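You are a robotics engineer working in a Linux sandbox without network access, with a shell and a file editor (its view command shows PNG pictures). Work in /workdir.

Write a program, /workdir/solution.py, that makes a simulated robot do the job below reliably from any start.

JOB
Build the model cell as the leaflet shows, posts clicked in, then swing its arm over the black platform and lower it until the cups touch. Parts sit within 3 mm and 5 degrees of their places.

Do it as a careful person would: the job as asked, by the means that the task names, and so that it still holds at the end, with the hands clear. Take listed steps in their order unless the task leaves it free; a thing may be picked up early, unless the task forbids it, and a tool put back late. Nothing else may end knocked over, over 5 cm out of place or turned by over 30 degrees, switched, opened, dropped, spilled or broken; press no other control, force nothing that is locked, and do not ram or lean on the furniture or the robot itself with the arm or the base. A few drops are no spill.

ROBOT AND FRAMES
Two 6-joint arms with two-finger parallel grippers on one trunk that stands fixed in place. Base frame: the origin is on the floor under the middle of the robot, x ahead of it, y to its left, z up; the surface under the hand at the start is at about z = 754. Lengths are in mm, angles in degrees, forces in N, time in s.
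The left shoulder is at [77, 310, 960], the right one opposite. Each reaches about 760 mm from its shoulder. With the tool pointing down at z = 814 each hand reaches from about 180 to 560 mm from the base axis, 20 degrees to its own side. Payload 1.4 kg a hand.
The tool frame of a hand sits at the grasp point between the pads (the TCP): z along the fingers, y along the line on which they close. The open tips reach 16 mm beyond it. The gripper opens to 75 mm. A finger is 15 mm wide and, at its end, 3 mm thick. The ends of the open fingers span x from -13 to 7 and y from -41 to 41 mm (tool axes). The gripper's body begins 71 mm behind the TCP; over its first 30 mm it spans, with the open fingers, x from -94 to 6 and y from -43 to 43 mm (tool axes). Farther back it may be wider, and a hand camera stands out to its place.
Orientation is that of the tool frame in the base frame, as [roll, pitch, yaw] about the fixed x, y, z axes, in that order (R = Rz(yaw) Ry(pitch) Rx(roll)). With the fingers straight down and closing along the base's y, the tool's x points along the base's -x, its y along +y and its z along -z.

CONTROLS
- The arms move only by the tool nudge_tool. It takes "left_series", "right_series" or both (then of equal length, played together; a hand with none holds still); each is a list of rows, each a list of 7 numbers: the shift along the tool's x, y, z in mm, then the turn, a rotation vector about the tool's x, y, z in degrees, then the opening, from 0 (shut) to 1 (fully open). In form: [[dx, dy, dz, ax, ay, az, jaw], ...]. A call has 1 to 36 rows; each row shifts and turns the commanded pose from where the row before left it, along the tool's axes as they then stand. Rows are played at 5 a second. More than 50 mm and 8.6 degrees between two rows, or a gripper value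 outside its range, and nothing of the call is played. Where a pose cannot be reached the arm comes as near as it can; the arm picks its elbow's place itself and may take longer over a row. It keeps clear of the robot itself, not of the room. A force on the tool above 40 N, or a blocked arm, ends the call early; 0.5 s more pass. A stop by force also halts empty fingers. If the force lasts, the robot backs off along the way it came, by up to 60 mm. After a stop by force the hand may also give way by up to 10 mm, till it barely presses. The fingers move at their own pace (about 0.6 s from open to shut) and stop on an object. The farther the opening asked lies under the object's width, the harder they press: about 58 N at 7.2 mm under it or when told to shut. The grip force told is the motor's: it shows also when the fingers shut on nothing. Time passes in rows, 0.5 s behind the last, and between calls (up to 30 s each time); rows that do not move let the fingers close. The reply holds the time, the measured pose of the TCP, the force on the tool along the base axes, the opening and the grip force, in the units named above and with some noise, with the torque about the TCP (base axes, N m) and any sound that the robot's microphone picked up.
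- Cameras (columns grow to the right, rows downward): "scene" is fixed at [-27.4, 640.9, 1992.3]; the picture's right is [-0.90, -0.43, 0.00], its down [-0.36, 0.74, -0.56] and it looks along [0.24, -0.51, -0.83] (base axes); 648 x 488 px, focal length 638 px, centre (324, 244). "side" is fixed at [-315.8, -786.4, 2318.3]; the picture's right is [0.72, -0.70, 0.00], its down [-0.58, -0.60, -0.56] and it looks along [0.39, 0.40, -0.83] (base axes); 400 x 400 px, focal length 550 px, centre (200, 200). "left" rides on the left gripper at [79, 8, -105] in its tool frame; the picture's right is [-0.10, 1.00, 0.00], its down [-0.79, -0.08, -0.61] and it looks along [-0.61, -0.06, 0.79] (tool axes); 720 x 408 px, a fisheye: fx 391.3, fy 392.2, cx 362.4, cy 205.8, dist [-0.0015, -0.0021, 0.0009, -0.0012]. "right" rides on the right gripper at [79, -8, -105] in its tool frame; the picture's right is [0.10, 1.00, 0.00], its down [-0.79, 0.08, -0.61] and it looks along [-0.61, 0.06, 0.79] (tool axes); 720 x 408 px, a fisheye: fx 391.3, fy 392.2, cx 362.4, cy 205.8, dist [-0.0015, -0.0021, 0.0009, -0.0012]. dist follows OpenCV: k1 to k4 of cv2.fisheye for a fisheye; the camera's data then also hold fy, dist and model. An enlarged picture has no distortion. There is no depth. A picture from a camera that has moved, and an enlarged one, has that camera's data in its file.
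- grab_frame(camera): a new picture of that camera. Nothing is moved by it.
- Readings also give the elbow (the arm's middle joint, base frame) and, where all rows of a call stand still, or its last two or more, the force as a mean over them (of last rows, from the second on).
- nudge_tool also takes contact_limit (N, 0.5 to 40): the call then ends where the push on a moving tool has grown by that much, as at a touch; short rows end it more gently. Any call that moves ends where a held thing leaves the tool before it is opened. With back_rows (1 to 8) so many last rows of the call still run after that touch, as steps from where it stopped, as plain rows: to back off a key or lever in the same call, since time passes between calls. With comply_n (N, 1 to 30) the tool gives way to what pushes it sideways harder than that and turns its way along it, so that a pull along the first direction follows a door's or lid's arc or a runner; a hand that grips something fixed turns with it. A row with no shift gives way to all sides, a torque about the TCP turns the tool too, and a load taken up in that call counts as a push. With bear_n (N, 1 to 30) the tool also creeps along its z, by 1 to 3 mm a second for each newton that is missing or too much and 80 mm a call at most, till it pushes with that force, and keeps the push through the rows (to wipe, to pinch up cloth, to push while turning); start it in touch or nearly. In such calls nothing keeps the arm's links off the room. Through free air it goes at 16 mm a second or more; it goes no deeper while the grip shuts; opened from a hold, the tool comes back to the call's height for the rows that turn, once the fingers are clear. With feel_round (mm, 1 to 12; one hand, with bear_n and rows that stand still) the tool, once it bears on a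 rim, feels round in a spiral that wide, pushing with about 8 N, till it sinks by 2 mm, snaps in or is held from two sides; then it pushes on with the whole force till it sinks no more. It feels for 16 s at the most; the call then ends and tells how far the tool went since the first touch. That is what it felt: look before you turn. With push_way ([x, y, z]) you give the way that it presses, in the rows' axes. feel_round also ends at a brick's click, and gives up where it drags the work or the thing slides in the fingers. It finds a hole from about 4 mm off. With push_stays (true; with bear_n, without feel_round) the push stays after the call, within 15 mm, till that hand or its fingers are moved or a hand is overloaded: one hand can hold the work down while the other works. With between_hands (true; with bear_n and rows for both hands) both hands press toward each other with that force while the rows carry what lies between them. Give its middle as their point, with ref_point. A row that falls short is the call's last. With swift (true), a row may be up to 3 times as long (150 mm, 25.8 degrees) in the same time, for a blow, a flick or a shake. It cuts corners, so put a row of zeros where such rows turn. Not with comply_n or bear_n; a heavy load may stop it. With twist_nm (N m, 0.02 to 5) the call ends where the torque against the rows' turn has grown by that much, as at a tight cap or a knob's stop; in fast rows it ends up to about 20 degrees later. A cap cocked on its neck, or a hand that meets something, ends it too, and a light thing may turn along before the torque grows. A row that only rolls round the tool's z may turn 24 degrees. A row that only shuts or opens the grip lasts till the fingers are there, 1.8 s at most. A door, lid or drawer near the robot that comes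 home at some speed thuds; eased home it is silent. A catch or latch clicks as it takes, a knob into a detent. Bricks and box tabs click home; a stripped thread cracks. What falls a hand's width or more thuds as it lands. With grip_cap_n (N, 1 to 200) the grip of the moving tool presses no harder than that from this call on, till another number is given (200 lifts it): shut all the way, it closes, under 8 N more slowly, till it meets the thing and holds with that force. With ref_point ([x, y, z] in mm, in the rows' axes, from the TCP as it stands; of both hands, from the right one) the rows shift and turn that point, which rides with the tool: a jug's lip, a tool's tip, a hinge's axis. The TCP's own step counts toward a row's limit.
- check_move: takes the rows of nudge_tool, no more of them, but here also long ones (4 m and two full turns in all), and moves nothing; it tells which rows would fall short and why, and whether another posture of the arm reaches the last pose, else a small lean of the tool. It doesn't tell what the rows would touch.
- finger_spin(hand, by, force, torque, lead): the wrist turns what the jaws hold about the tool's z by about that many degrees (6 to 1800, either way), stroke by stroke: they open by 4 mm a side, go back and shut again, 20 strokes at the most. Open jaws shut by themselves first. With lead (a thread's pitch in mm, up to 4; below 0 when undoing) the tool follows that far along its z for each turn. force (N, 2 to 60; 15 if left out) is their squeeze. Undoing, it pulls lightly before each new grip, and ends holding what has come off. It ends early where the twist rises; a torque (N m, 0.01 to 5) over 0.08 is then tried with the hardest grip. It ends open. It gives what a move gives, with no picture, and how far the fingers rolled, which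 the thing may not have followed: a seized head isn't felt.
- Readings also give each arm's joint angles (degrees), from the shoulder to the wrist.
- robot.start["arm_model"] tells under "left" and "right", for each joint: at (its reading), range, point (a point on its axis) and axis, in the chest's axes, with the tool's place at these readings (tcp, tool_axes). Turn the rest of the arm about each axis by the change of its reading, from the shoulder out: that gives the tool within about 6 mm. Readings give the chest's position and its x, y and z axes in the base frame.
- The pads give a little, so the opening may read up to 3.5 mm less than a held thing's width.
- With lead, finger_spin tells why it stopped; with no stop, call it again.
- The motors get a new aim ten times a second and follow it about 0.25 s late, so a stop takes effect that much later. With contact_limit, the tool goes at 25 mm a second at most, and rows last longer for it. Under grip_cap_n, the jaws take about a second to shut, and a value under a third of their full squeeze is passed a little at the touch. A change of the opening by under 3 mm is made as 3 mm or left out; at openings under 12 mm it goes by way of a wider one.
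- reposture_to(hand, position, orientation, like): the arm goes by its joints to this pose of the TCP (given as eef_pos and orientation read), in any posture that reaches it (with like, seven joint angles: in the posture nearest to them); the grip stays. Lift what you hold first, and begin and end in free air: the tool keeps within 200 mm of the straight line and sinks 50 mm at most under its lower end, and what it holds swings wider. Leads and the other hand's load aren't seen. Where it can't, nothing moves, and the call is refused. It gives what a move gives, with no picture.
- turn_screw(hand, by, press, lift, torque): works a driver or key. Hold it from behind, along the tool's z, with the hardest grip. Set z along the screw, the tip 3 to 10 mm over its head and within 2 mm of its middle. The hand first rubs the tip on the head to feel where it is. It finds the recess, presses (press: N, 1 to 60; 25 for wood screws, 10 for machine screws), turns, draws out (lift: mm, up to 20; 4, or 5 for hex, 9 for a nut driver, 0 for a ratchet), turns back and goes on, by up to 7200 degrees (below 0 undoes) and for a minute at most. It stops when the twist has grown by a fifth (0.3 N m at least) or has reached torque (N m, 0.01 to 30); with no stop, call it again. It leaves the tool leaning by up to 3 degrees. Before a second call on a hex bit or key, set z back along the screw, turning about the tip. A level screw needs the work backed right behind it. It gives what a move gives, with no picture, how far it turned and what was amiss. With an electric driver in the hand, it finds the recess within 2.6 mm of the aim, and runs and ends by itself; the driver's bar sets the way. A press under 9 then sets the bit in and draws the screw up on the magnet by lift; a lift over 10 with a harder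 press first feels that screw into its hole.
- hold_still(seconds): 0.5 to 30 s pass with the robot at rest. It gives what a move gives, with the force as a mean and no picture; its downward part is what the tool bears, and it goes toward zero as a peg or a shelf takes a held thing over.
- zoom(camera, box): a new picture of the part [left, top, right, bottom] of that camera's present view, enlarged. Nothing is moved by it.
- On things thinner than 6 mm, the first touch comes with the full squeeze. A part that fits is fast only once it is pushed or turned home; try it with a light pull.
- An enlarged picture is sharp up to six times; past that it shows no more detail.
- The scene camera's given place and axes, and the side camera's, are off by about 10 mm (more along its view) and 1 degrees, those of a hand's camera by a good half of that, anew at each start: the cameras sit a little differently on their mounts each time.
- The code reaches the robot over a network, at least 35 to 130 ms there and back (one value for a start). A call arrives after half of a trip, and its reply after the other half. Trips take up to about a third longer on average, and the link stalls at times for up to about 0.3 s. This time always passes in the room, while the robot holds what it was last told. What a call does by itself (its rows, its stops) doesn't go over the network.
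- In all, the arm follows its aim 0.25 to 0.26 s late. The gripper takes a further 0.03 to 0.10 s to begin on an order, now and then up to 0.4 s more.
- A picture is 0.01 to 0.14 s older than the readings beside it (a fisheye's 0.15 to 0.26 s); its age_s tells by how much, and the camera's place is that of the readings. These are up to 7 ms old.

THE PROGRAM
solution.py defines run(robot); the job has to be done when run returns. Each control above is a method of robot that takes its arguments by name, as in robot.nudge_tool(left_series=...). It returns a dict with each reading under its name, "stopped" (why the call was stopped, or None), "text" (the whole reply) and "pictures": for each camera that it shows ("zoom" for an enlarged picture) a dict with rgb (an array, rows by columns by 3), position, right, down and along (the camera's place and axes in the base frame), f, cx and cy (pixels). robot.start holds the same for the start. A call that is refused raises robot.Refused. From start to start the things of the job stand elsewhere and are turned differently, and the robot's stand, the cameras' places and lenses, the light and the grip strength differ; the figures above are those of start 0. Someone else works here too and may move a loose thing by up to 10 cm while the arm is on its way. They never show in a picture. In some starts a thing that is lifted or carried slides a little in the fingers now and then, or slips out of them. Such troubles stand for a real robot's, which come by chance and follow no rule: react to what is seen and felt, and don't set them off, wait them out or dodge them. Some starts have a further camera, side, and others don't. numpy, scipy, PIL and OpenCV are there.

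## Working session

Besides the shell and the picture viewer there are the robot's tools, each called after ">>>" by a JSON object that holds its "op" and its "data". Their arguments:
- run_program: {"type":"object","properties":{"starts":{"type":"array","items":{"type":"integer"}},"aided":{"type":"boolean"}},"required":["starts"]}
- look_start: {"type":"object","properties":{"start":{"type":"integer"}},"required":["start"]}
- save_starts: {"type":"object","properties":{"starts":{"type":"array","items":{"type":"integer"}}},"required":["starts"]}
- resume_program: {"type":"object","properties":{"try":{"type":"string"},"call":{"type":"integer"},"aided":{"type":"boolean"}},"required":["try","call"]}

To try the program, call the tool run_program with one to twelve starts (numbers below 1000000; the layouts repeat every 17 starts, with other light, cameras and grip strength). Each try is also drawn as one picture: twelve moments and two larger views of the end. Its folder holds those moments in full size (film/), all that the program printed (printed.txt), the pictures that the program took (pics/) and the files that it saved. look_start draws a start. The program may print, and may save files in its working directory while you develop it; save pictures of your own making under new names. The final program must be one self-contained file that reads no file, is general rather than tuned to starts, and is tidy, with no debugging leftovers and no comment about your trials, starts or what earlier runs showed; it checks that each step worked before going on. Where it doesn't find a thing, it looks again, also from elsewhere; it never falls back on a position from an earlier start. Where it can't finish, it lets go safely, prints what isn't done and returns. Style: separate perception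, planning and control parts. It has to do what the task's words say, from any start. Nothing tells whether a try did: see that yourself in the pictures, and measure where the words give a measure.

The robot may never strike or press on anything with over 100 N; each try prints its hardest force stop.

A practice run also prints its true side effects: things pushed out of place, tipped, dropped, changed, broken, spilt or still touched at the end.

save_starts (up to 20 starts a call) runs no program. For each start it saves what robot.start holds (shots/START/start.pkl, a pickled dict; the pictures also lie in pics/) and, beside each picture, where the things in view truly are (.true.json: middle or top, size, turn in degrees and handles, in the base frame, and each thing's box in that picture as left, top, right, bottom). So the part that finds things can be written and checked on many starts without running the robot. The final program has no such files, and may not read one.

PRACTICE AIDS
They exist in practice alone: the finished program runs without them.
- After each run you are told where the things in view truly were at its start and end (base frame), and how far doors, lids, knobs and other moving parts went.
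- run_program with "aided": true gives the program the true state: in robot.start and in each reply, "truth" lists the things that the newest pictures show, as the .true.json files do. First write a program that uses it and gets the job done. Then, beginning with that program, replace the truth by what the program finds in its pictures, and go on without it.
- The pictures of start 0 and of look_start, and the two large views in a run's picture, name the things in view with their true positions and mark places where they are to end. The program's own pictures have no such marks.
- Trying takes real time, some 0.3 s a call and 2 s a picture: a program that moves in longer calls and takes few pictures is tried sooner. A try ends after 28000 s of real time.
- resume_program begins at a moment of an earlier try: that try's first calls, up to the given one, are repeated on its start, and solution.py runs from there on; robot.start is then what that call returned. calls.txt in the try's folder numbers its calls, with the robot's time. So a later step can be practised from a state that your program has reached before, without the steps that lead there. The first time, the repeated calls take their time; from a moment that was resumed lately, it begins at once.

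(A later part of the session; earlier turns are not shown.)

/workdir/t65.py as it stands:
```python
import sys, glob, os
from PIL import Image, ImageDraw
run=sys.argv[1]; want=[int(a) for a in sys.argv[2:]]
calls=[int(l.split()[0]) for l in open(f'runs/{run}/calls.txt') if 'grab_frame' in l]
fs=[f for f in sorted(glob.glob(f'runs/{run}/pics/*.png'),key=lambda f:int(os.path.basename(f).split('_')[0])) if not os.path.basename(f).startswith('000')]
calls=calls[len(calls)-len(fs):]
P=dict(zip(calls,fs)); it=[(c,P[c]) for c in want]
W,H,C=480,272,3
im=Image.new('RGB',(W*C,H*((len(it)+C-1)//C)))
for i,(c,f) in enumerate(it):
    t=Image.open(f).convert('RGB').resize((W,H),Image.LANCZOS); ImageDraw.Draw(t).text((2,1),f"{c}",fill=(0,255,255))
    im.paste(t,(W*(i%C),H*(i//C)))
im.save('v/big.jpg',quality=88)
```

```bash
cd /workdir && sed -n 150,460p src/d_finding.py
```

```text
    outline: callable
    corners: np.ndarray
    solid: Solid
    spheres: np.ndarray
    period: float  # it looks the same after a turn by this angle
    opening: float
    hold: float  # the height of the pads' middle in its own axes
    depth: float  # how far the fingertips reach below that
    lift: float
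    grips: dict  # the hand's heading and lean, and how much speaks against them
    play: tuple  # how far it may turn and shift between the pads, in its own axes
    fallen: bool = False

    def resting(self, tilt=1e-3, shift=5, rise=1):
        """The information on a guess of where it rests."""
        return spread(tilt, tilt, 0.1 if self.period >= 180 else 1e-3, shift, shift, rise)

    def width(self, grip):
        return np.ptp(carry(inverse(grip), self.corners)[:, 1])

    def toppled(self, pose, **changes):
        """The same part on its side."""
        return replace(self, corners=carry(pose, self.corners), solid=placed_at(pose, [self.solid])[0],
                       spheres=np.c_[carry(pose, self.spheres[:, :3]), self.spheres[:, 3]], hold=0, fallen=True, **changes)


SLIDE = ((1, 5, 1), (2, 1, 2.5))  # so many times the play, once a part has slid


def grips_at(headings, leans, cost=0):
    return {(heading, lean): cost + 0.7 * abs(lean - 5) for heading, lean in product(headings, leans)}


GRIPS = grips_at([0], (0, 10, -10, 20, -20, 30, 40))
STEEP_GRIPS = grips_at([0], (-45, -30, 50, 60), 200)
CHEESE = Kind("cheese", spot_cheeses, cheese_outline, CHEESE_BODY, block((-25, 25), (-25, 25), (-15, 15), 9),
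              np.c_[ring(11, 0, 6), np.full(6, 15)], period=15, opening=JAW_SPAN, hold=0, depth=12, lift=50,
              grips=GRIPS, play=((0.5, 0.3, 0.1), (3, 0.7, 3)))
POST = Kind("post", spot_posts, post_outline, POST_BODY, block((-6, 6), (-6, 6), (-PEG_LENGTH, POST_HEIGHT), 5),
            np.array([(0, 0, z, 6) for z in range(-4, 100, 10)]), period=15, opening=32, hold=POST_HEIGHT - 10,
            depth=12, lift=40, grips=grips_at([0], (0, 10, -10, 20)), play=((0.4, 1.5, 0.1), (0.1, 0.4, 2)))
PLATFORM = Kind("platform", spot_platforms, platform_outline, np.vstack(PLATFORM_BODIES), block((-48, 48), (-27, 27), (-9, 9)),
                np.c_[box_corners((-41, -14, 14, 41), (-20, 0, 20), [0]), np.full(12, 9)], period=180,
                opening=JAW_SPAN, hold=3, depth=9, lift=50, grips=GRIPS, play=((0.5, 1.5, 0.7), (2, 0.8, 2)))
ROLLED_CHEESE = CHEESE.toppled(ON_RIM, spot=spot_rolled_cheeses, outline=rolled_cheese_outline, period=180, depth=8,
                               grips=grips_at([0], (0, 15, -15, 30)) | grips_at([90], (0, 15, -15, 30, -30, 45), 30))
LYING_POST = POST.toppled(LYING, spot=spot_lying_posts, outline=lying_post_outline, period=360, depth=5.5, lift=60,
                          grips=grips_at((0, 180), (0, 15, -15, 30), 200) | grips_at([180], (-20, -30)) | grips_at([0], (30, 40), 50))
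# Each part of the kit in the ways that it can rest, and how many there are of it.
KIT = {(CHEESE, ROLLED_CHEESE): 3, (POST, LYING_POST): 3, (PLATFORM,): 1}


def akin(kind):
    return next(kinds for kinds in KIT if kind in kinds)


@dataclass(eq=False)
class Thing:
    kind: Kind
    pose: np.ndarray
    built: bool = False
    failed: tuple = ()  # the hand and its lean in each attempt to take it that came to nothing

    @property
    def place(self):
        return self.pose[:3, 3]

    @property
    def middle(self):
        return carry(self.pose, self.kind.corners.mean(0))

    @property
    def solid(self):
        return placed_at(self.pose, [self.kind.solid])[0]


def locate_camera(view, expected, covariance, obstacles):
    """Sets the view's pose by the plate and returns the fit, or None where too little of the plate is found."""
    blur = view.focal[0] * np.sqrt(covariance[:3, :3].trace() + covariance[3:, 3:].trace() / expected[2, 3] ** 2)
    view.pose = expected
    starts = [np.zeros(6)]
    if blur > 12:
        starts += [step_between(expected, inverse(plate) @ expected)
                   for plate in spot_plate([view], Floor((0, 0), 330, 380), np.arange(-12, 13, 3))]
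    reaches = [reach for reach in (30, 20, 12) if reach < 2 * blur] + [8, 5, 3, 3]
    fits = [fit_outline([view], lambda eye: plate_outline(eye, obstacles), lambda x, _: inverse(nudged(expected, x)),
                        np.linalg.inv(2 * covariance), reaches, start) for start in starts]
    fit = max(fits, key=lambda fit: fit.count)
    if fit.count < (100 if blur > 12 else 20) or fit.share < 0.4:
        return None
    view.pose = nudged(expected, fit.x)
    return fit


def locate_roughly(view, base, setting):
    """The same for a camera of which only the told pose is known."""
    covariance = np.diag(np.r_[[1.5 * DEG] * 3, [25] * 3] ** 2)
    return locate_camera(view, base @ view.told_pose, covariance, Obstacles(model_solids(setting)))


def locate_base(views):
    """The pose of the robot's base in the cell's frame, or None where no view bears out a spotted plate."""
    for view in views:
        view.pose = shifted(view.told_pose, -PLATE_TOP * UP)
    for plate in spot_plate(views, Floor((450, 0), 450, 650, 8), np.arange(0, 360, 4)):
        base = inverse(shifted(plate, PLATE_TOP * UP))
        if any(locate_roughly(view, base, FIRST_SETTING) for view in views):
            return base
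    return None


def measure(views, shape, guess, prior, obstacles, starts=(np.zeros(6),), noise=1.0):
    """Fits a part's outline near a guess of its pose; returns the pose and the fit."""
    def outline(eye):
        return [part_of(edge, ~obstacles.hide(carry(guess, edge.points), carry(guess, eye))) for edge in shape(eye)]

    pixels = max(view.focal[0] / norm(view.pose[:3, 3] - guess[:3, 3]) for view in views)
    widest = np.clip(2.5 * pixels * np.sqrt(np.linalg.inv(prior)[3:, 3:].diagonal().max()), 6, 40)
    reaches = [*np.geomspace(widest, 4, 4).round(), 3]
    fits = [fit_outline(views, outline, lambda x, view: inverse(view.pose) @ nudged(guess, x), prior, reaches, start, noise)
            for start in starts]
    fit = max(fits, key=lambda fit: fit.count)
    return nudged(guess, fit.x), fit


def capped(views, post):
    """A lying post's pose, slid along its rod and turned end for end to where its cap shows white; None if it has no cap."""
    def mean(pose, colour, low, high, unseen):
        shares = [unseen] * 2
        for view in views:
            pixels = view.project(carry(pose @ LYING, np.linspace(low, high, 12)[:, None] * UP))[None]
            shares += list(view.sample(getattr(view.colours, colour).astype(np.float32), pixels)[view.shows(pixels)])
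        return np.mean(shares)

    def score(pose):
        border = POST_HEIGHT - POST_CAP
        cap = mean(pose, "white", border + 1, POST_HEIGHT, 0.5) - mean(pose, "black", border + 1, POST_HEIGHT, 0.1)
        beyond = mean(pose, "white", POST_HEIGHT + 6, POST_HEIGHT + 16, 0)
        return cap - beyond / 2 + mean(pose, "black", border - 20, border - 1, 0.8) + mean(pose, "black", 0, border, 0)

    middle = carry(LYING, POST_HEIGHT / 2 * UP)
    pose = max((post @ upright(middle + vec(shift, 0, 0), turned) @ frame(-middle)
                for shift, turned in product(range(-48, 49, 2), (0, 180))), key=score)
    return pose if score(pose) > 1.9 else None


def fit_resting(views, thing, obstacles):
    """Fits a part that rests near its pose; returns the pose and the fit."""
    kind = thing.kind
    pose, fit = measure(views, kind.outline, thing.pose, kind.resting(), obstacles)
    if kind is not LYING_POST:
        return pose, fit
    aligned = capped(views, pose)
    if aligned is None:
        return pose, fit._replace(count=0)
    # One of its ends may be propped up, which only views from several sides can tell.
    pose, fit = measure(views, kind.outline, aligned, kind.resting(0.1, 5, 8) if len(views) > 1 else kind.resting(), obstacles)
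    corners = carry(pose, kind.corners)
    gap = np.min(corners[:, 2] - ground_under(corners))
    return shifted(pose, -gap * (abs(gap) < 6) * UP), fit


def credit(views, thing, obstacles):
    """The share of a spotted part's outline that the views show, or 0 if none of them shows it well."""
    def fit_in(view):
        if thing.kind is PLATFORM:  # one of its ends may be propped up
            return measure([view], platform_outline, thing.pose, PLATFORM.resting(0.12, 5, 6), obstacles)[1]
        return fit_resting([view], thing, obstacles)[1]

    fits = [fit_in(view) for view in views if view.shows(view.project(thing.middle))]
    shown = any(fit.share > 0.65 and fit.count > 30 for fit in fits)
    return shown * sum(fit.count for fit in fits) / max(sum(fit.sought for fit in fits), 1)


def cover(views, thing):
    for view in views:
        view.hide(hull_points(thing.solid._replace(radius=thing.solid.radius + 2)))


def measure_resting(views, thing, obstacles, wide):
    """A part as it now rests, or None; a wide search also tries the likeliest spots around it."""
    guesses = [thing]
    for kind in akin(thing.kind) if wide else ():
        spotted = [Thing(kind, pose) for pose in kind.spot(views, Floor(thing.middle, 160, 160), 2)]
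        guesses += [guess for guess in spotted if norm((guess.middle - thing.middle)[:2]) < (20 if kind is POST else 45)]
    fits = [(guess.kind, *fit_resting(views, guess, obstacles)) for guess in guesses]
    favour = [1.2] + [1.1 if guess.kind is thing.kind else 1 for guess in guesses[1:]]
    fits = [fits[k] for k in np.argsort([-fit.share * fit.count ** 0.25 * bonus for (_, _, fit), bonus in zip(fits, favour)])]
    found, fit = Thing(*fits[0][:2]), fits[0][2]
    for kind, guess, _ in [other for other in fits if not other[0].fallen and fit.share < 0.85][:1]:
        starts = [np.r_[0, 0, 0, share * unit(views[0].pose[:3, 3] - guess[:3, 3])] for share in (0, 15, 35, 70)]
        pose, askew = measure(views, kind.outline, guess, kind.resting(0.12, 10, 15), obstacles, starts)
        if askew.share > max(fit.share + 0.15, 0.65) and carry(pose, kind.corners)[:, 2].min() > TABLE_Z - 8:
            found, fit = Thing(kind, pose), askew
    return found if fit.share > 0.55 and fit.count > 15 else None


def measure_held(view, kind, guess, obstacles):
    """Where a part sits between the pads, which may have let it slide or turn, or None."""
    pivot, axes = kind.hold * guess[:3, 2], guess[:3, :3]
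    outline = post_ends if kind is POST else kind.outline
    pose, fit = measure([view], outline, guess, spread_about(pivot, axes, *kind.play), obstacles)
    if fit.weakest < 0.4:
        turns = [angle * DEG * axes[:, 1] for angle in (0, 6, -6, 12, -12, 20, -20)]
        slid = measure([view], outline, guess, spread_about(pivot, axes, *np.multiply(kind.play, SLIDE)), obstacles,
                       [np.r_[turned, pivot - turn(turned) @ pivot] for turned in turns])
        if slid[1].count > 1.2 * fit.count + 6 and slid[1].weakest > min(fit.weakest + 0.4, 0.7):
            pose, fit = slid
    if kind is POST:
        # A post's width tells too little of its distance, so its sides only place it sideways.
        sideways = spread_about(pivot, axes, (0.4, 0.01, 0.01), (0.01, 0.4, 0.01))
        pose, sides = measure([view], post_sides, pose, sideways, obstacles)
        return pose if fit.count > 5 and (sides.share > 0.2 or fit.share > 0.8) else None
    return pose if fit.share > 0.25 else None


def propped(post, eye):
    """A post's pose, moved along the lines of sight to its two ends so that its peg rests on the plate."""
    length = POST_HEIGHT - POST_CAP
    rays = carry(post, [0 * UP, length * UP]) - eye
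    foot, cap = rays / rays[:, 2:] * (PEG_LENGTH - post[2, 3])
    return nudged(post, np.r_[np.cross(UP, cap - foot) / length, foot])


def measure_model(views, guesses, sigma):
    """The model arm's setting that fits best near one of the guesses, or None."""
    def fit_near(guess):
        fit = fit_outline(views, model_outline, lambda x, view: inverse(view.pose) @ model_pose(guess + x),
                          spread(sigma, sigma), (20, 12, 7, 4, 3))
        return fit._replace(x=guess + fit.x)

    fit = max(map(fit_near, guesses), key=lambda fit: fit.count)
    return fit.x if fit.share > 0.35 and fit.count > 30 else None


class Bench:
    """What is known of the things on the table and of the arms above it."""

    def __init__(self):
        self.things = []
        self.fixtures = []
        self.mistaken = []
        self.vacated = []
        self.missed = DISC  # where a part last went missing
        self.setting = FIRST_SETTING
        self.arms = []

    def standing(self, but=None, model=None):
        """All that does not make way, but for one thing; the model's solids may be given."""
        parts = [thing.solid for thing in self.things if thing is not but]
        return parts + self.fixtures + placed_at(self.chest, STAND) + (model or model_solids(self.setting))

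    def solids(self, arm, but=None):
        """All that is in an arm's way or sight, but for one thing."""
        return self.standing(but) + [solid for other in self.arms if other is not arm for solid in arm_solids(other.posture)]

    def robot_solids(self):
        return placed_at(self.chest, STAND) + [solid for arm in self.arms for solid in arm_solids(arm.posture)]

    @property
    def chest(self):
        return self.arms[-1].calibration.base @ self.arms[-1].chest

    def loose(self, *kinds):
        return [thing for thing in self.things if thing.kind in kinds and not thing.built]

    def built(self, kind):
        return [thing for thing in self.things if thing.kind is kind and thing.built]

    @property
    def holes(self):
        """The plate's holes, and those from which posts were taken."""
        return HOLES + [old.place for old in self.vacated if old.kind is POST]

    def dismiss(self, *things):
        """Takes things off the record that proved to be false, and keeps them from being spotted again."""
        self.mistaken += things
        self.things = [thing for thing in self.things if thing not in things]

    def take_stock(self, views):
        """Forgets loose parts where the views show nothing, and adds those that they show instead."""
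        def gone(thing):
            points = carry(thing.pose, thing.kind.spheres[:, :3]) + np.vstack([ring(9, 0, 6), 0 * UP])[:, None]
            return any(np.mean(view.sample(view.colours.empty, pixels) * view.shows(pixels), 1).min() > 0.7
                       for view, pixels in ((view, view.project(points)) for view in views))

        self.things = [thing for thing in self.things if thing.built or not gone(thing)]
        floor = Floor(carry(self.chest, (BEAM_FRONT + 300, 0, 0)), 330, 760)
        obstacles = Obstacles(self.fixtures + model_solids(self.setting))
        for view in views:
            view.hide(box_corners((-FOOT_HALF, FOOT_HALF), (-FOOT_HALF, FOOT_HALF), (0, FOOT_Z)))
        for thing in self.things:
            cover(views, thing)
        for kinds, count in KIT.items():
            for kind in kinds:
                parts = self.things + [arm.load for arm in self.arms if arm.load]
                self.add_spotted(views, floor, obstacles, kind, count - sum(part.kind in kinds for part in parts))

    def add_spotted(self, views, floor, obstacles, kind, wanted):
        """Puts the likeliest parts of a kind on the record, so many at most."""
        taken = [thing.place for thing in self.things + self.mistaken if thing.kind is kind]
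        spotted = [Thing(kind, pose) for pose in (kind.spot(views, floor, wanted + 3) if wanted > 0 else ())
                   if all(norm(pose[:3, 3] - place) > 25 for place in taken)]
        for thing in sorted(spotted, key=lambda thing: -credit(views, thing, obstacles))[:wanted]:
            if credit(views, thing, obstacles) > (0.65 if kind.fallen else 0.45):
                self.things.append(thing)
                cover(views, thing)
```

```bash
cd /workdir && python3 t65.py 049_start114 96 102 107 109 306 308 && ./build.sh && sed -n 1,150p src/d_finding.py | grep -n -A32 "^def spot_posts" ; grep -n -A34 "^def plan_transfer" src/f_planning.py; grep -n -B1 -A16 "^def post_sides\|^def post_outline\|^def post_ends" src/*.py | cut -d- -f3- | head -70; grep -n "RACK\|PEG_LENGTH =\|POST_HEIGHT.*=" src/b_parts.py
```

```text
2486 solution.py
116:def spot_posts(views, floor, count):
117-    """Places of upright posts: black rods under white caps."""
118-    def votes_of(view):
119-        heights = np.arange(15, POST_HEIGHT - POST_CAP, 15)
120-        rod = np.mean([floor.share(view, "black", ring(2, z, 8)) - floor.share(view, "black", ring(16, z, 16))
121-                       for z in heights], 0)
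122-        cap = floor.share(view, "white", ring(2, POST_HEIGHT - POST_CAP / 2, 8))
123-        return np.maximum(rod, 0) * (0.3 + cap)
124-
125-    votes = sum(cv2.dilate(votes_of(view), np.ones((3, 3))) + votes_of(view) for view in views)
126-    return floor.best(lambda _: votes, 0.5, 25, count=count)
127-
128-
129-def spot_leaflet(views, floor):
130-    """The middle of the leaflet's lower edge, with x pointing the way that it leans."""
131-    half = LEAFLET_HALF
132-    face = [patch((x, x), (-half + 10, half - 10), z) for x, _, z in np.linspace(*LEAFLET_SLOPE, 30)[[1, 10, 19, 28]]]
133-    ends = [box_corners([row[0, 0]], (-half - 12, half + 12), [row[0, 2]]) for row in face]
134-    before = patch((-20, -8), (-half, half), TABLE_Z)
135-
136-    def votes(heading):
137-        return sum(np.mean([floor.share(view, "white", row, heading) - floor.share(view, "bare", row, heading)
138-                            - 0.3 * floor.share(view, "white", end, heading) for row, end in zip(face, ends)], 0)
139-                   + 0.5 * (floor.share(view, "bare", before, heading) - floor.share(view, "white", before, heading))
140-                   for view in views)
141-
142-    return floor.best(votes, 0.3, headings=np.arange(-40, 41, 4))
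143-
144-
145-@dataclass(eq=False)
146-class Kind:
147-    """A kind of part: how it is found, what room it takes and how it is gripped."""
148-    name: str
183:def plan_transfer(bench, thing, goal, approach):
184-    """Chooses the arm and the grip for taking a part and putting it directly at the goal, or None.
185-
186-    A toppled part is only taken; so is one that is hemmed in, with any grip and the fingers just open enough,
187-    or else by its top, with one finger over the plate's edge.
188-    """
189-    kind = thing.kind
190-
191-    def best(grips, direct, narrow, shifts=(0 * UP,)):
192-        plans = []
193-        for arm, shift, ((heading, lean), cost) in product(bench.arms, shifts, grips.items()):
194-            grip = upright(shift, heading) @ grip_on(kind, lean)
195-            opening = kind.width(grip) + 10 if narrow else kind.opening
196-            planner = Planner(arm, bench.standing(thing), opening)
197-            put = plan_put(arm, planner, kind, grip, goal, approach) if direct else Choice(0, None)
198-            pick = put and plan_pick(arm, planner, thing, grip)
199-            if pick:
200-                score = pick.score + put.score - cost - 8 * thing.failed.count((arm.side, lean)) ** 2
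201-                plans.append(Transfer(score, arm, lean, grip, opening, pick.pose, direct))
202-        return max(plans, key=lambda plan: plan.score, default=None)
203-
204-    plan = best(kind.grips, not kind.fallen, False)
205-    if plan or kind is POST:
206-        return plan
207-    if kind is LYING_POST:
208-        return best(grips_at((0, 180), range(-45, 61, 15)), False, True, box_corners(range(0, 101, 20), [0], [0]))
209-    return best(STEEP_GRIPS | kind.grips, False, True) or best(kind.grips, False, False, [10.5 * UP])
210-
211-
212-def plan_search(bench):
213-    """Points whose pictures cover the table, those first that are nearest to where a part last went missing."""
214-    points = bench.missed * (1, 1, 0) + box_corners(range(-480, 481, 120), range(-1280, 1281, 320), [0])
215-    ahead, aside, _ = carry(inverse(bench.chest), points).T
216-    return sorted(points[(190 < ahead) & (ahead < 720) & (abs(aside) < 660)], key=lambda point: norm(point - bench.missed))
217-

src/c_vision.py:302:def post_sides(eye):
    rim, = silhouette([POST_BODY], glossy_inside, eye, 2.4)
    return [part_of(rim, (rim.points[:, 2] > 0.1) & (rim.points[:, 2] < POST_HEIGHT - POST_CAP - 8))]


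src/c_vision.py:307:def post_ends(eye):
    """The near edge of the black rod's foot, and its border with the white cap."""
    foot = round_edge(0 * UP, POST_RADIUS, glossy_inside, 60)
    cap = round_edge((POST_HEIGHT - POST_CAP) * UP, POST_RADIUS, white_inside, 48)
    foot, cap = (part_of(edge, edge.outward @ unit(eye * (1, 1, 0)) > 0.55) for edge in (foot, cap))
    return [edge._replace(outward=0 * edge.outward - UP) for edge in (foot, cap)]


src/c_vision.py:315:def post_outline(eye):
    return post_sides(eye) + post_ends(eye)


def lying_post_outline(eye):
    rim, = silhouette([carry(LYING, POST_BODY)], black_inside, eye)
    beyond_cap = carry(inverse(LYING), rim.points)[:, 2] - (POST_HEIGHT - POST_CAP)
    border = post_ends(carry(inverse(LYING), eye))[1]
    border = Edge(carry(LYING, border.points), border.along @ LYING[:3, :3].T, border.outward @ LYING[:3, :3].T, border.cue)
    return [part_of(rim, beyond_cap < -3), part_of(rim, beyond_cap > 3)._replace(cue=white_inside), border]


def platform_outline(eye):
    return silhouette(PLATFORM_BODIES, black_inside, eye)


def model_outline(eye):
16:POST_RADIUS, POST_HEIGHT, POST_CAP, PEG_LENGTH = 5.85, 117.0, 19.4, 10.0
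91:RACK = block((-20, 20), (-30, 30), (-40, 0))
```

View /workdir/v/big.jpg

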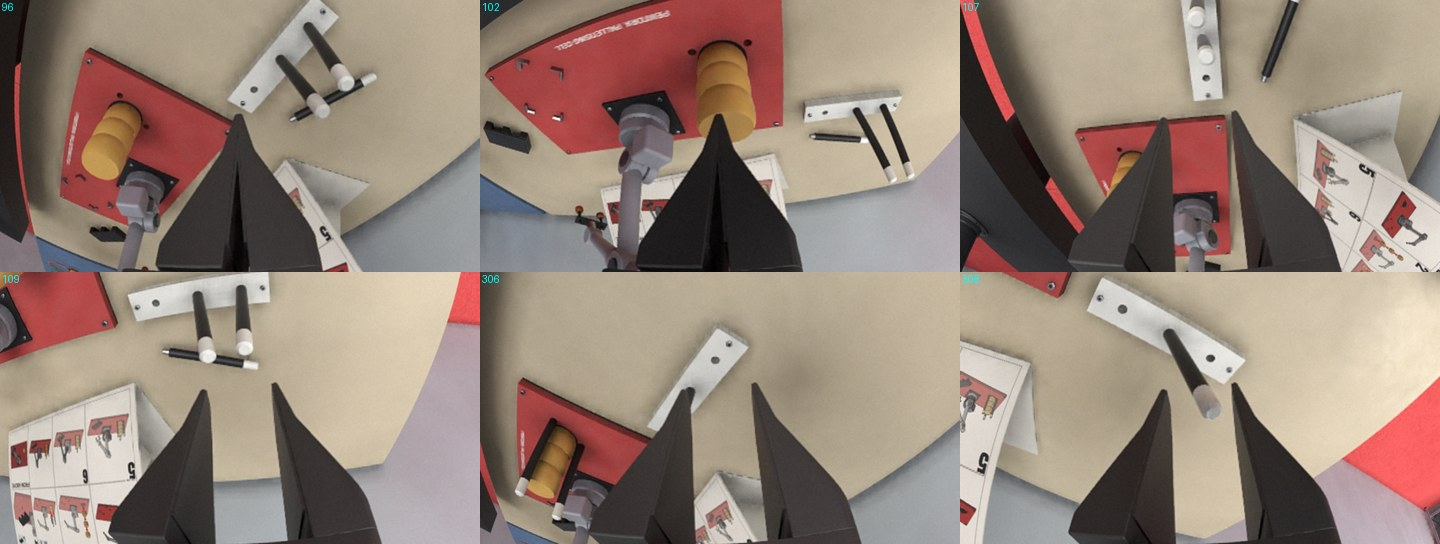

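>>> {"op": "run_program", "data": {"starts": [114], "aided": true}}

```text
start 114: the program ran to its end; ended at 638 s after 351 calls; force stops 0; side effects: none; picture: runs/050_start114/film.png
truly, at the start (base frame, mm): model platform middle [382.0, -380.0, 749.0], turned 140.0 degrees; model cheese middle [416.0, 373.0, 755.0], turned 146.0 degrees; model cheese middle [313.0, 171.0, 755.0], turned -111.0 degrees; model cheese middle [500.0, 41.0, 755.0], turned -47.0 degrees; magazine post middle [440.0, 268.0, 808.0], turned -90.0 degrees; magazine post middle [440.0, 220.0, 808.0], turned -90.0 degrees; magazine post middle [440.0, 172.0, 808.0], turned -90.0 degrees; model arm middle [408.0, -96.0, 907.0], turned to 35.0 degrees (shut -6.0, open 40.0); model arm turret middle [396.0, -65.0, 803.0], turned to 70.0 degrees (shut -25.0, open 85.0); model cell leaflet middle [691.0, -90.0, 873.0], turned -79.0 degrees
truly, at the end (base frame, mm): model platform middle [302.0, -193.0, 763.0], turned 52.0 degrees; model cheese middle [320.0, 44.0, 829.0], turned 101.0 degrees; model cheese middle [321.0, 46.0, 769.0], turned 4.0 degrees; model cheese middle [319.0, 45.0, 799.0], turned -62.0 degrees; magazine post middle [303.0, 16.0, 809.0], turned -30.0 degrees; magazine post middle [303.0, 74.0, 809.0], turned -75.0 degrees; magazine post middle [353.0, 45.0, 809.0], turned -164.0 degrees; model arm middle [351.0, -134.0, 884.0], turned to -0.1 degrees (shut -6.0, open 40.0)
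truly, parts that move: model arm turns from -6 (shut) to 40 (open) degrees: 35 at the start, -0.1 to 35.5 on the way, -0.1 at the end; model arm turret turns from -25 (shut) to 85 (open) degrees: 70 at the start, -0.4 to 70 on the way, 1.4 at the end
c242 the right arm did not get through its move
c259 the right arm did not get through its move
c276 the right arm did not get through its move
c294 the right arm did not get through its move
c312 the right arm did not get through its move
c329 the right arm did not get through its move
The cell is built and its arm is lowered.
```

```bash
cd /workdir && python3 ev.py 050_start114 80 351 | cut -c1-210 | head -60; python3 lg.py 050_start114 232 246 a | cut -c1-260 | head -40; sed -n 20,125p src/g_control.py
```

```text
90 stock [po 44 342 po 44 246 po 44 298 pl -16 -306]
90 plan post [44 246 0] (291, left, 10, -75, 32) t2.0
92 resting post [45.2 247 0.4] *1.00/108 1.00/83 0.58/26 TRUE [45 247 0] -90.0
92 stock [po 44 342 po 45 247 po 44 298 pl -16 -306]
94 resting post [45.4 247.2 1] *0.99/93 TRUE [45 247 0] -90.0
97 play l 0 p[43.6 251.5 110.8] h-75 l10 w 10.8
116 play l 2 p[-40.1 124.1 106.2] h-150 l10 F [0 -1 23] w 10.8 heard: snap
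120 plan post [44 298 0] (313, left, 0, -90, 32) t2.4
122 resting post [45.4 295.1 0.6] *0.98/106 0.98/87 TRUE [45 295 0] -90.0
122 stock [po 44 342 po 45 295 pl -16 -306]
124 resting post [45.6 295.2 1.4] *1.00/109 TRUE [45 295 0] -90.0
127 play l 0 p[44.5 300.6 111] h-90 l0 w 11.0
151 play l 1 p[-93.9 153.8 107.7] h-75 l0 F [-2 1 28] w 11.0 heard: snap
155 plan post [44 342 0] (310, left, 10, 0, 32) t3.1
157 resting post [44.8 342.9 0.2] *1.00/110 1.00/110 0.36/35 TRUE [45 343 0] -90.0
157 stock [po 45 343 pl -16 -306]
159 resting post [44.7 342.9 0.2] *1.00/110 TRUE [45 343 0] -90.0
162 play l 0 p[39.8 342.6 110.2] h0 l10 w 11.0
178 play l 2 p[-94.6 87.2 108.5] h60 l11 F [-1 0 15] w 11.0 heard: snap
182 plan platform [-16 -306 -5] (335, right, 0, 50, 75) t0.2
185 resting platform [-12.3 -304.3 -6] *0.97/219 0.97/219 TRUE [-13 -305 -5] 140.0
185 stock [pl -12 -304]
187 resting platform [-12.2 -304.3 -6] *1.00/225 TRUE [-13 -305 -5] 140.0
190 play r 0 p[-14.8 -307.7 3] h50 l0 w 53.3
203 resting platform [-93.3 -117.8 8.8] 0.73/165 *0.73/164 TRUE [-93 -118 9] 52.0
203 handhold [0 34.99] (389, right, array([92., 0., 160]), p[92.7 -1.7 163.7] h170 l18, np.float64(-0.39), array([0 , 34.99])) t5.7
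205 model [70.02 35.17] guesses 1 [70.24 34.99] TRUE [35, 70.0]
208 play r 0 p[48.1 -78.9 162.4] h112 l18 w 18.7
224 model [0.64 35.6] guesses 1 [0.05 34.96] TRUE [35.4, 0.8]
224 handhold [0 0.5] (397, right, array([92., 0., 160]), p[92.9 0 164] h180 l15, np.float64(0), array([0 , 0.5])) t8.7
226 model [0.5 36.76] guesses 1 [0.64 35.6] TRUE [35.4, 0.8]
229 play r 0 p[-54.9 -71.2 165.9] h53 l13 w 19.0
242 play r 12 p[-147.7 -134.5 154.6] h25 l27 F [1 0 -0] w 46.1 right hand out of reach, approached as far as the arm can: row 6 (row 6: the arm would 
242 TROUBLE Halted the right arm did not get through its move
245 plate None
245 stock []
245 handhold [0 -0.09] (397, right, array([92., 0., 160]), p[92.9 0 164] h180 l15, np.float64(0), array([0 , -0.09])) t5.1
248 model [0.02 -0.02] guesses 1 [0.02 0.91] TRUE [-0.1, -0.0]
252 play r 0 p[-82.6 -107.2 100.6] h52 l49 w 19.2
259 play r 13 p[-146.4 -138.1 151.8] h27 l29 F [0 -2 -2] w 46.1 right hand out of reach, approached as far as the arm can: row 6 (row 6: the arm would
259 TROUBLE Halted the right arm did not get through its move
263 handhold [0 -1.02] (397, right, array([92., 0., 160]), p[92.9 0 164] h180 l15, np.float64(0), array([0 , -1.02])) t4.5
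265 model [1 -0.03] guesses 1 [0.88 -0.02] TRUE [-0.1, 1.0]
268 play r 0 p[-80.9 -108.5 99.8] h53 l50 w 19.0
276 play r 13 p[-147.4 -134.8 152.2] h23 l27 F [0 0 -0] w 46.1 right hand out of reach, approached as far as the arm can: row 7 (row 7: the arm would 
276 TROUBLE Halted the right arm did not get through its move
279 handhold [0 -1.04] (397, right, array([92., 0., 160]), p[92.9 0 164] h180 l15, np.float64(0), array([0 , -1.04])) t4.7
282 model [1.23 -0.07] guesses 1 [0.92 -0.04] TRUE [-0.1, 1.2]
286 play r 0 p[-79.8 -109.2 101.8] h53 l50 w 19.2
294 play r 13 p[-149.6 -135.7 151.1] h25 l26 F [0 0 -2] w 46.1 right hand out of reach, approached as far as the arm can: row 7 (row 7: the arm would 
294 TROUBLE Halted the right arm did not get through its move
297 handhold [0 -1.17] (396, right, array([92., 0., 160]), p[92.9 0 164] h180 l15, np.float64(0), array([0 , -1.17])) t5.2
299 model [1.47 -0.03] guesses 1 [1.1 -0.17] TRUE [-0.1, 1.5]
304 play r 0 p[-79.7 -109.2 101.6] h53 l49 w 19.2
312 play r 13 p[-149.1 -138.6 151] h25 l26 F [0 -1 -0] w 46.1 right hand out of reach, approached as far as the arm can: row 7 (row 7: the arm would m
312 TROUBLE Halted the right arm did not get through its move
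316 handhold [0 -1.15] (396, right, array([92., 0., 160]), p[92.9 0 164] h180 l15, np.float64(0), array([0 , -1.15])) t6.2
318 model [1.64 -0.03] guesses 1 [1.3 -0.15] TRUE [-0.1, 1.6]
320 play r 0 p[-81.6 -109.9 101.8] h54 l50 w 18.7
329 play r 13 p[-147.2 -136.2 152.2] h25 l27 F [0 0 0] w 45.8 right hand out of reach, approached as far as the arm can: row 7 (row 7: the arm would m
232 play r 5 p[-82.7 -103.9 109.5] h52 l46 err [-1.2 -0.6 1.8] r0.4 F [-3 -3 4] w 19.0
232 setting [-0.63 4.37]
232 setting [-0.63 4.37]
233 play r 5 p[-83.9 -106.1 103.4] h52 l48 err [-1.2 -1.3 1.3] r0.3 F [-2 -1 3] w 19.0
233 setting [-0.45 1.42]
233 setting [-0.45 1.42]
234 play r 5 p[-84 -106.3 102.4] h52 l49 err [-0.8 -1.3 1.8] r0.3 F [-1 -1 4] w 19.0
234 setting [-0.4 0.99]
234 setting [-0.4 0.99]
235 play r 5 p[-84 -105.8 102.1] h52 l50 err [-0.4 -0.6 2.9] r0.4 F [-4 -3 8] w 19.0
235 setting [-0.58 0.91]
235 setting [-0.58 0.91]
236 play r 3 p[-84.1 -105.2 101.9] h52 l51 err [-0.5 0 5.8] r0.8 F [-7 -6 11] w 19.0
237 play r 3 p[-83.9 -105.2 101.5] h52 l51 err [-0.3 -0.1 8.5] r1.0 F [-11 -9 15] w 19.0
238 play r 1 p[-83.8 -106.1 102] h52 l51 err [0.1 -1 3] r0.2 F [-3 -1 4] w 19.0
239 play r 0 p[-84.3 -106.3 100.7] h52 l51 err [-0.4 -1.2 1.6] r0.1 F [-1 0 1] w 26.9
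240 play r 0 p[-84.5 -106.6 99.7] h52 l51 err [-0.6 -1.5 0.6] r0.2 F [-1 0 1] w 46.1
241 play r 7 p[-120.5 -155.8 154.6] h52 l49 err [-0.2 -1.3 -0.5] r0.3 F [1 -1 0] w 46.1
241 route 2 clear 39..46 q [39 -19 131 53 104 40] t0.1
242 play r 12 p[-147.7 -134.5 154.6] h25 l27 err [0 0 0] r0.0 F [1 0 -0] w 46.1 right hand out of reach, approached as far as the arm can: row 6 (row 6: the arm would meet the robots body; short by 7.0 mm
242 TROUBLE Halted the right arm did not get through its move
242 route 2 clear 33..82 q [-45 0 108 61 89 -16] t0.0
243 play r 11 p[-143.9 -421 207.1] h-35 l10 err [-4.7 0.3 -1.3] r1.0 F [0 2 1] w 46.1
245 plate None
245 stock [] t0.0
245 handhold [0 -0.09] (397, right, array([92., 0., 160]), p[92.9 0 164] h180 l15, np.float64(0), array([0 , -0.09])) t5.1
245 route 2 clear 80..39 q [0 -36 154 26 54 -47] t0.0
246 play r 16 p[-122.9 -155.9 154.9] h51 l49 err [-2.7 -1.4 -0.3] r1.3 F [2 0 1] w 46.1


class Arm:
    """An arm with soft joints: it comes to rest some millimetres from its aim, which corrections make up for."""

    def __init__(self, robot, side, base, view):
        self.robot, self.side = robot, side
        self.chest = frame(robot.start["chest position"])
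        self.chain = Chain(robot.start["arm_model"][side], self.chest[:3, 3])
        self.told_mount = inverse(self.chain.tool) @ view.told_pose
        mount = find_mount(view, self.told_mount)
        self.calibration = Calibration(self.chain, base, self.told_mount if mount is None else mount)
        self.angles, self.aim = self.chain.home, self.chain.tool
        self.opening, self.width = JAW_SPAN, robot.start[side + "_grip_width"]
        self.load = None
        self.clicked = False
        self.halted = False  # a stop resets the command, to a pose that is known only roughly
        self.reply = robot.start

    @property
    def posture(self):
        return self.calibration.posture(self.angles)

    @property
    def tool(self):
        return self.posture.tool

    @property
    def aimed(self):
        """The true pose that the present command stands for."""
        return self.calibration.posture(self.chain.solve(self.aim, self.angles)).tool

    @property
    def holding(self):
        return self.load is not None and self.opening == 0 and self.width > self.load.width / 2

    @property
    def reading(self):
        return self.chain.posture(self.angles).tool

    @property
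    def lag(self):
        """How far the arm is from its command; in free air it mostly comes to rest at less than 1."""
        miss = step_between(self.aim, self.reading)
        return max(norm(miss[3:]) / 6.5, norm(miss[:3]) / (1.1 * DEG))

    @property
    def foot(self):
        return self.posture.points[0]

    @property
    def force(self):
        return self.calibration.base[:3, :3] @ self.reply[self.side + "_force"]

    def read(self, pose):
        """Sets the joint angles by the tool's pose, which is read more finely than they are."""
        coarse = np.delete(self.reply[self.side + "_joint angles"], 2) * DEG
        fine = self.chain.solve(pose, coarse)
        self.angles = coarse if fine is None else fine

    def play(self, aims, rest=2, **options):
        """Commands these poses, one a row; returns whether they were all played."""
        aims = [self.aim, *aims]
        steps = [inverse(a) @ b for a, b in zip(aims, aims[1:])] + [np.eye(4)] * rest
        rows = [[*step[:3, 3].tolist(), *(turn_vector(step[:3, :3]) / DEG).tolist(), self.opening / JAW_SPAN] for step in steps]
        self.aim = aims[-1]
        for first in range(0, len(rows), 36):
            self.reply = self.robot.nudge_tool(**{self.side + "_series": rows[first:first + 36]}, **options)
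            turned = Rotation.from_euler("xyz", self.reply[self.side + "_orientation"], degrees=True)
            self.read(frame(self.reply[self.side + "_eef_pos"], turned.as_matrix()))
            self.width = self.reply[self.side + "_grip_width"]
            self.clicked |= bool(re.search(r"^heard.*(snap|click)", self.reply["text"], re.MULTILINE))
            if self.reply["stopped"] or "out of reach" in self.reply["text"]:
                self.aim, self.halted = self.reading, True
                return False
        return True

    def go(self, aims, rest=2):
        if not self.play(aims, rest):
            raise Halted(f"the {self.side} arm did not get through its move")

    def follow(self, route):
        """Travels through a list of postures; where something holds the arm up, it returns by the same way."""
        aims = [self.aim]
        for a, b in zip(route, route[1:]):
            count = len(poses_between(aims[-1], self.chain.posture(b).tool, 30, 6.5))
            for angles in np.linspace(a, b, count + 1)[1:]:
                aims += poses_between(aims[-1], self.chain.posture(angles).tool, 45, 8)
            aims.append(aims[-1])
        self.go(aims[1:], rest=1)
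        if self.lag > 1:
            self.go([], rest=4)
        if self.lag > 1 and self.halted:
            self.aim = self.reading
        self.halted = False
        if self.lag > 2.5:
            self.go(aims[-2::-1])
            raise Trouble(f"something is in the {self.side} arm's way")

    def aim_for(self, tool):
        """What the readings are when the tool truly has this pose."""
        angles = self.calibration.solve(tool, self.angles)
        if angles is None:
            raise Trouble("a pose is out of reach")
        return self.chain.posture(angles).tool
```

```bash
cd /workdir && grep -h -o "(row [0-9]*: [^;)]*" runs/0[2-5]*/out.txt | sed 's/(row [0-9]*: //' | sort | uniq -c; grep -l "would meet" runs/*/out.txt | tr '\n' ' '; grep -h "would meet" runs/050_start114/out.txt | head -1 | cut -c80-700; grep -n -B2 -A8 "^STAND\|^def arm_solids\|^HAND_\|^def hand_spheres" src/*.py | cut -d- -f3- | cut -c1-170 | head -70; sed -n 1,125p src/f_planning.py
```

```text
      1 joint 4 at its end (1 is at the shoulder
      1 joint 6 at its end (1 is at the shoulder
      1 the arm can't take that pose from this posture
     17 the arm would meet the robot's body
runs/039_start62/out.txt runs/040_start68/out.txt runs/040_start71/out.txt runs/042_start68/out.txt runs/050_start114/out.txt  [ 1.  0. -0.] w 46.1 right hand out of reach, approached as far as the arm can: row 6 (row 6: the arm would meet the robot's body; short by 7.0 mm and 
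# The beam and the pole of the robot's stand, from the middle of its chest.
BEAM_FRONT = 168.0
430, 430), (-167, -107)), rod(vec(-60, 0, -110), vec(-60, 0, 800), 45)]


src/b_parts.py:97:def arm_solids(posture):
    """A whole arm, as an obstacle for the other."""
    tool, _, points = posture
    return [rod(points[0], points[2], 55), rod(points[2], points[3], 65), rod(points[4], carry(tool, (-40, 0, -40)), 70),
            rod(carry(tool, (0, 0, -120)), carry(tool, (87, 0, -115)), 26)]


src/b_parts.py:104:def hand_spheres(width):
    """The hand with its fingers this far apart, as rows of x, y, z and radius in the tool's axes."""
    finger = [(x, thick / 2, z, thick / 2) for z, thick, xs in (
        (13, 5, (4, -4)), (2, 7, (3, -8, -19)), (-12, 9, (2, -15, -32)), (-25, 14, (0, -20, -45)),
        (-40, 19, (-2, -25, -50, -70)), (-55, 24, (-5, -30, -55, -85)), (-70, 24, (-5, -35))) for x in xs]
    spheres = [(x, sign * (y + width / 2), z, radius) for x, y, z, radius in finger for sign in (1, -1)]
    spheres += [(x, y, -86, 17) for x in (-10, -44, -78) for y in (-28, 0, 28)]
    spheres += [(x, y, -77, 8) for x in (0, -88) for y in (-37, 37)]
    spheres += [(-44, 0, z, 31) for z in (-115, -145, -175, -205)] + [(-82, 0, -108, 17)]
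# ---------------------------------------------------------------------------------------------
# Planning: hand poses, and free ways between them
# ---------------------------------------------------------------------------------------------

TRAVEL_MARGINS = (28.0, 0.2), (14.0, 0.04)  # in mm, and how fast a way is to widen to that
JOINT_MARGIN = 3 * DEG
LEAST_ELBOW = 30 * DEG  # short of this the arm is nearly stretched out
HOVER = 80.0
MODEL_OPENING = 46.0
MARKS = np.array([(0, 0, 60), (90, 0, -110), (-44, 0, -230)], float)


def grip_on(kind, lean):
    """The tool's pose in the axes of a part that it holds with this lean."""
    depth = kind.depth - 5.5 * abs(np.sin(lean * DEG))
    tip = vec(-depth * np.tan((24 - lean) * DEG), 0, kind.hold - depth)
    return hand_pose(tip, 0, lean) @ frame((0, 0, -FINGER_TIP[0][2]))


def backed_off(tool, distance):
    """The tool drawn back between straight up and its own axis, so that its camera sees where it was."""
    return shifted(tool, distance * unit(UP - tool[:3, 2]))


def looking_at(point, heading, lean, distance):
    """A tool pose whose camera sees the point above the fingertips."""
    return hand_pose(point, heading, lean) @ frame(-distance * vec(-0.45, 0, 0.89) - vec(79, 0, -105))


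def link_spheres(posture):
    """The wrist's motors, the forearm and the elbow."""
    _, _, elbow, wrist, motor, _ = posture.points
    ahead = unit(wrist - elbow)
    above = np.cross(ahead, posture.axes[2])
    spheres = [(*motor + 15 * unit(motor - posture.points[5] + posture.tool[:3, 2] * 35), 45), (*wrist, 42), (*elbow, 60)]
    return np.array(spheres + [(*elbow + k * (wrist - elbow) + 55 * (1 - k) * above, 42) for k in (0.25, 0.5, 0.75)])


class Planner:
    """Judges postures of one arm among fixed solids: with its hand as it is, or empty and opened to a width."""

    def __init__(self, arm, solids, width=None):
        self.calibration = arm.calibration
        self.things, self.ground = Obstacles(solids), Obstacles(GROUND)
        self.spheres = hand_spheres(width or max(arm.width, arm.opening))
        self.own = slice(len(self.spheres))
        if arm.load and not width:
            held = arm.load.kind.spheres
            self.spheres = np.vstack([self.spheres, np.c_[carry(arm.load.pose, held[:, :3]), held[:, 3]]])
        self.limits = arm.chain.limits + [[JOINT_MARGIN], [-JOINT_MARGIN]]
        self.limits[0, 2] = LEAST_ELBOW

    def reach(self, tool, near=None):
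        """The joint angles for a tool pose, or None."""
        if near is None:
            chain = self.calibration.chain
            bearing = heading_of(carry(inverse(self.calibration.base), tool[:3, 3]) - chain.points[0])
            near = vec(bearing * chain.axes[0, 2], 35, 80, 55, 90, 0) * DEG
        angles = self.calibration.solve(tool, near)
        return angles if angles is not None and np.all((angles > self.limits[0]) & (angles < self.limits[1])) else None

    def clearance(self, angles, working=False):
        """The least gap between the arm and anything else; at work, fingertips and load may come down to the ground."""
        posture = self.calibration.posture(angles)
        hand = np.c_[carry(posture.tool, self.spheres[:, :3]), self.spheres[:, 3]]
        upper_arm = Obstacles([rod(posture.points[0] - 60 * UP, posture.points[2], 48)])
        grazing = working and self.ground.gap(hand[self.own]) > -2.5
        return min(self.things.gap(np.vstack([hand, link_spheres(posture)])), upper_arm.gap(hand),
                   self.ground.gap(hand[self.spheres[:, 2] < -30] if grazing else hand))

    def room(self, tools):
        """The least clearance at work in a row of tool poses, or None if one is out of reach."""
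        angles, gaps = None, []
        for tool in tools:
            angles = self.reach(tool, angles)
            if angles is None:
                return None
            gaps.append(self.clearance(angles, working=True))
        return min(gaps)

    def sees(self, tool, points):
        """The share of these points that the camera has in view."""
        camera = tool @ self.calibration.mount
        _, down, along = carry(inverse(camera), points).T
        return np.mean((abs(down) < 0.53 * along) & ~self.things.hide(points, camera[:3, 3]))

    def marks(self, angles):
        return carry(self.calibration.posture(angles).tool, MARKS)

    def route(self, start, goal):
        """Postures that lead from start to goal, with a wide margin where there is room for it."""
        for margin, widening in TRAVEL_MARGINS:
            route = self.route_within(start, goal, margin, widening)
            if route:
                return route
        raise Trouble("no free way for the hand")

    def route_within(self, start, goal, margin, widening):
        """A route, or None; near its two ends it may be as tight as they are."""
        ends = [(self.marks(angles), self.clearance(angles)) for angles in (start, goal)]

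        def spare(angles):
            marks = self.marks(angles)
            allowed = [gap - 2 + widening * np.linalg.norm(marks - at, axis=1).max() for at, gap in ends]
            return self.clearance(angles) - min(margin, *allowed)

        def free(a, b):
            length = 1.3 * np.linalg.norm(self.marks(a) - self.marks(b), axis=1).max() + 1
            done = 0
            while done < length:
                gap = spare(a + (b - a) * done / length)
                if gap < 0:
                    return False
                done += max(gap, 8)
            return True

        nodes, verdicts, random = [start, goal], {}, np.random.default_rng(0)
        for end in (start, goal):
            tool = self.calibration.posture(end).tool
            ways_out = (self.reach(away, end) for away in (drawn_back(tool, HOVER), shifted(tool, HOVER * UP)))
            nodes += [angles for angles in ways_out if angles is not None]
        for scatter in (0.3, 0.5, 0.8, 1.0, 1.0, 1.3, 1.3):
            marks = np.array([self.marks(angles) for angles in nodes])
            lengths = np.linalg.norm(marks[:, None] - marks, axis=-1).mean(-1) + 40
            while True:
```

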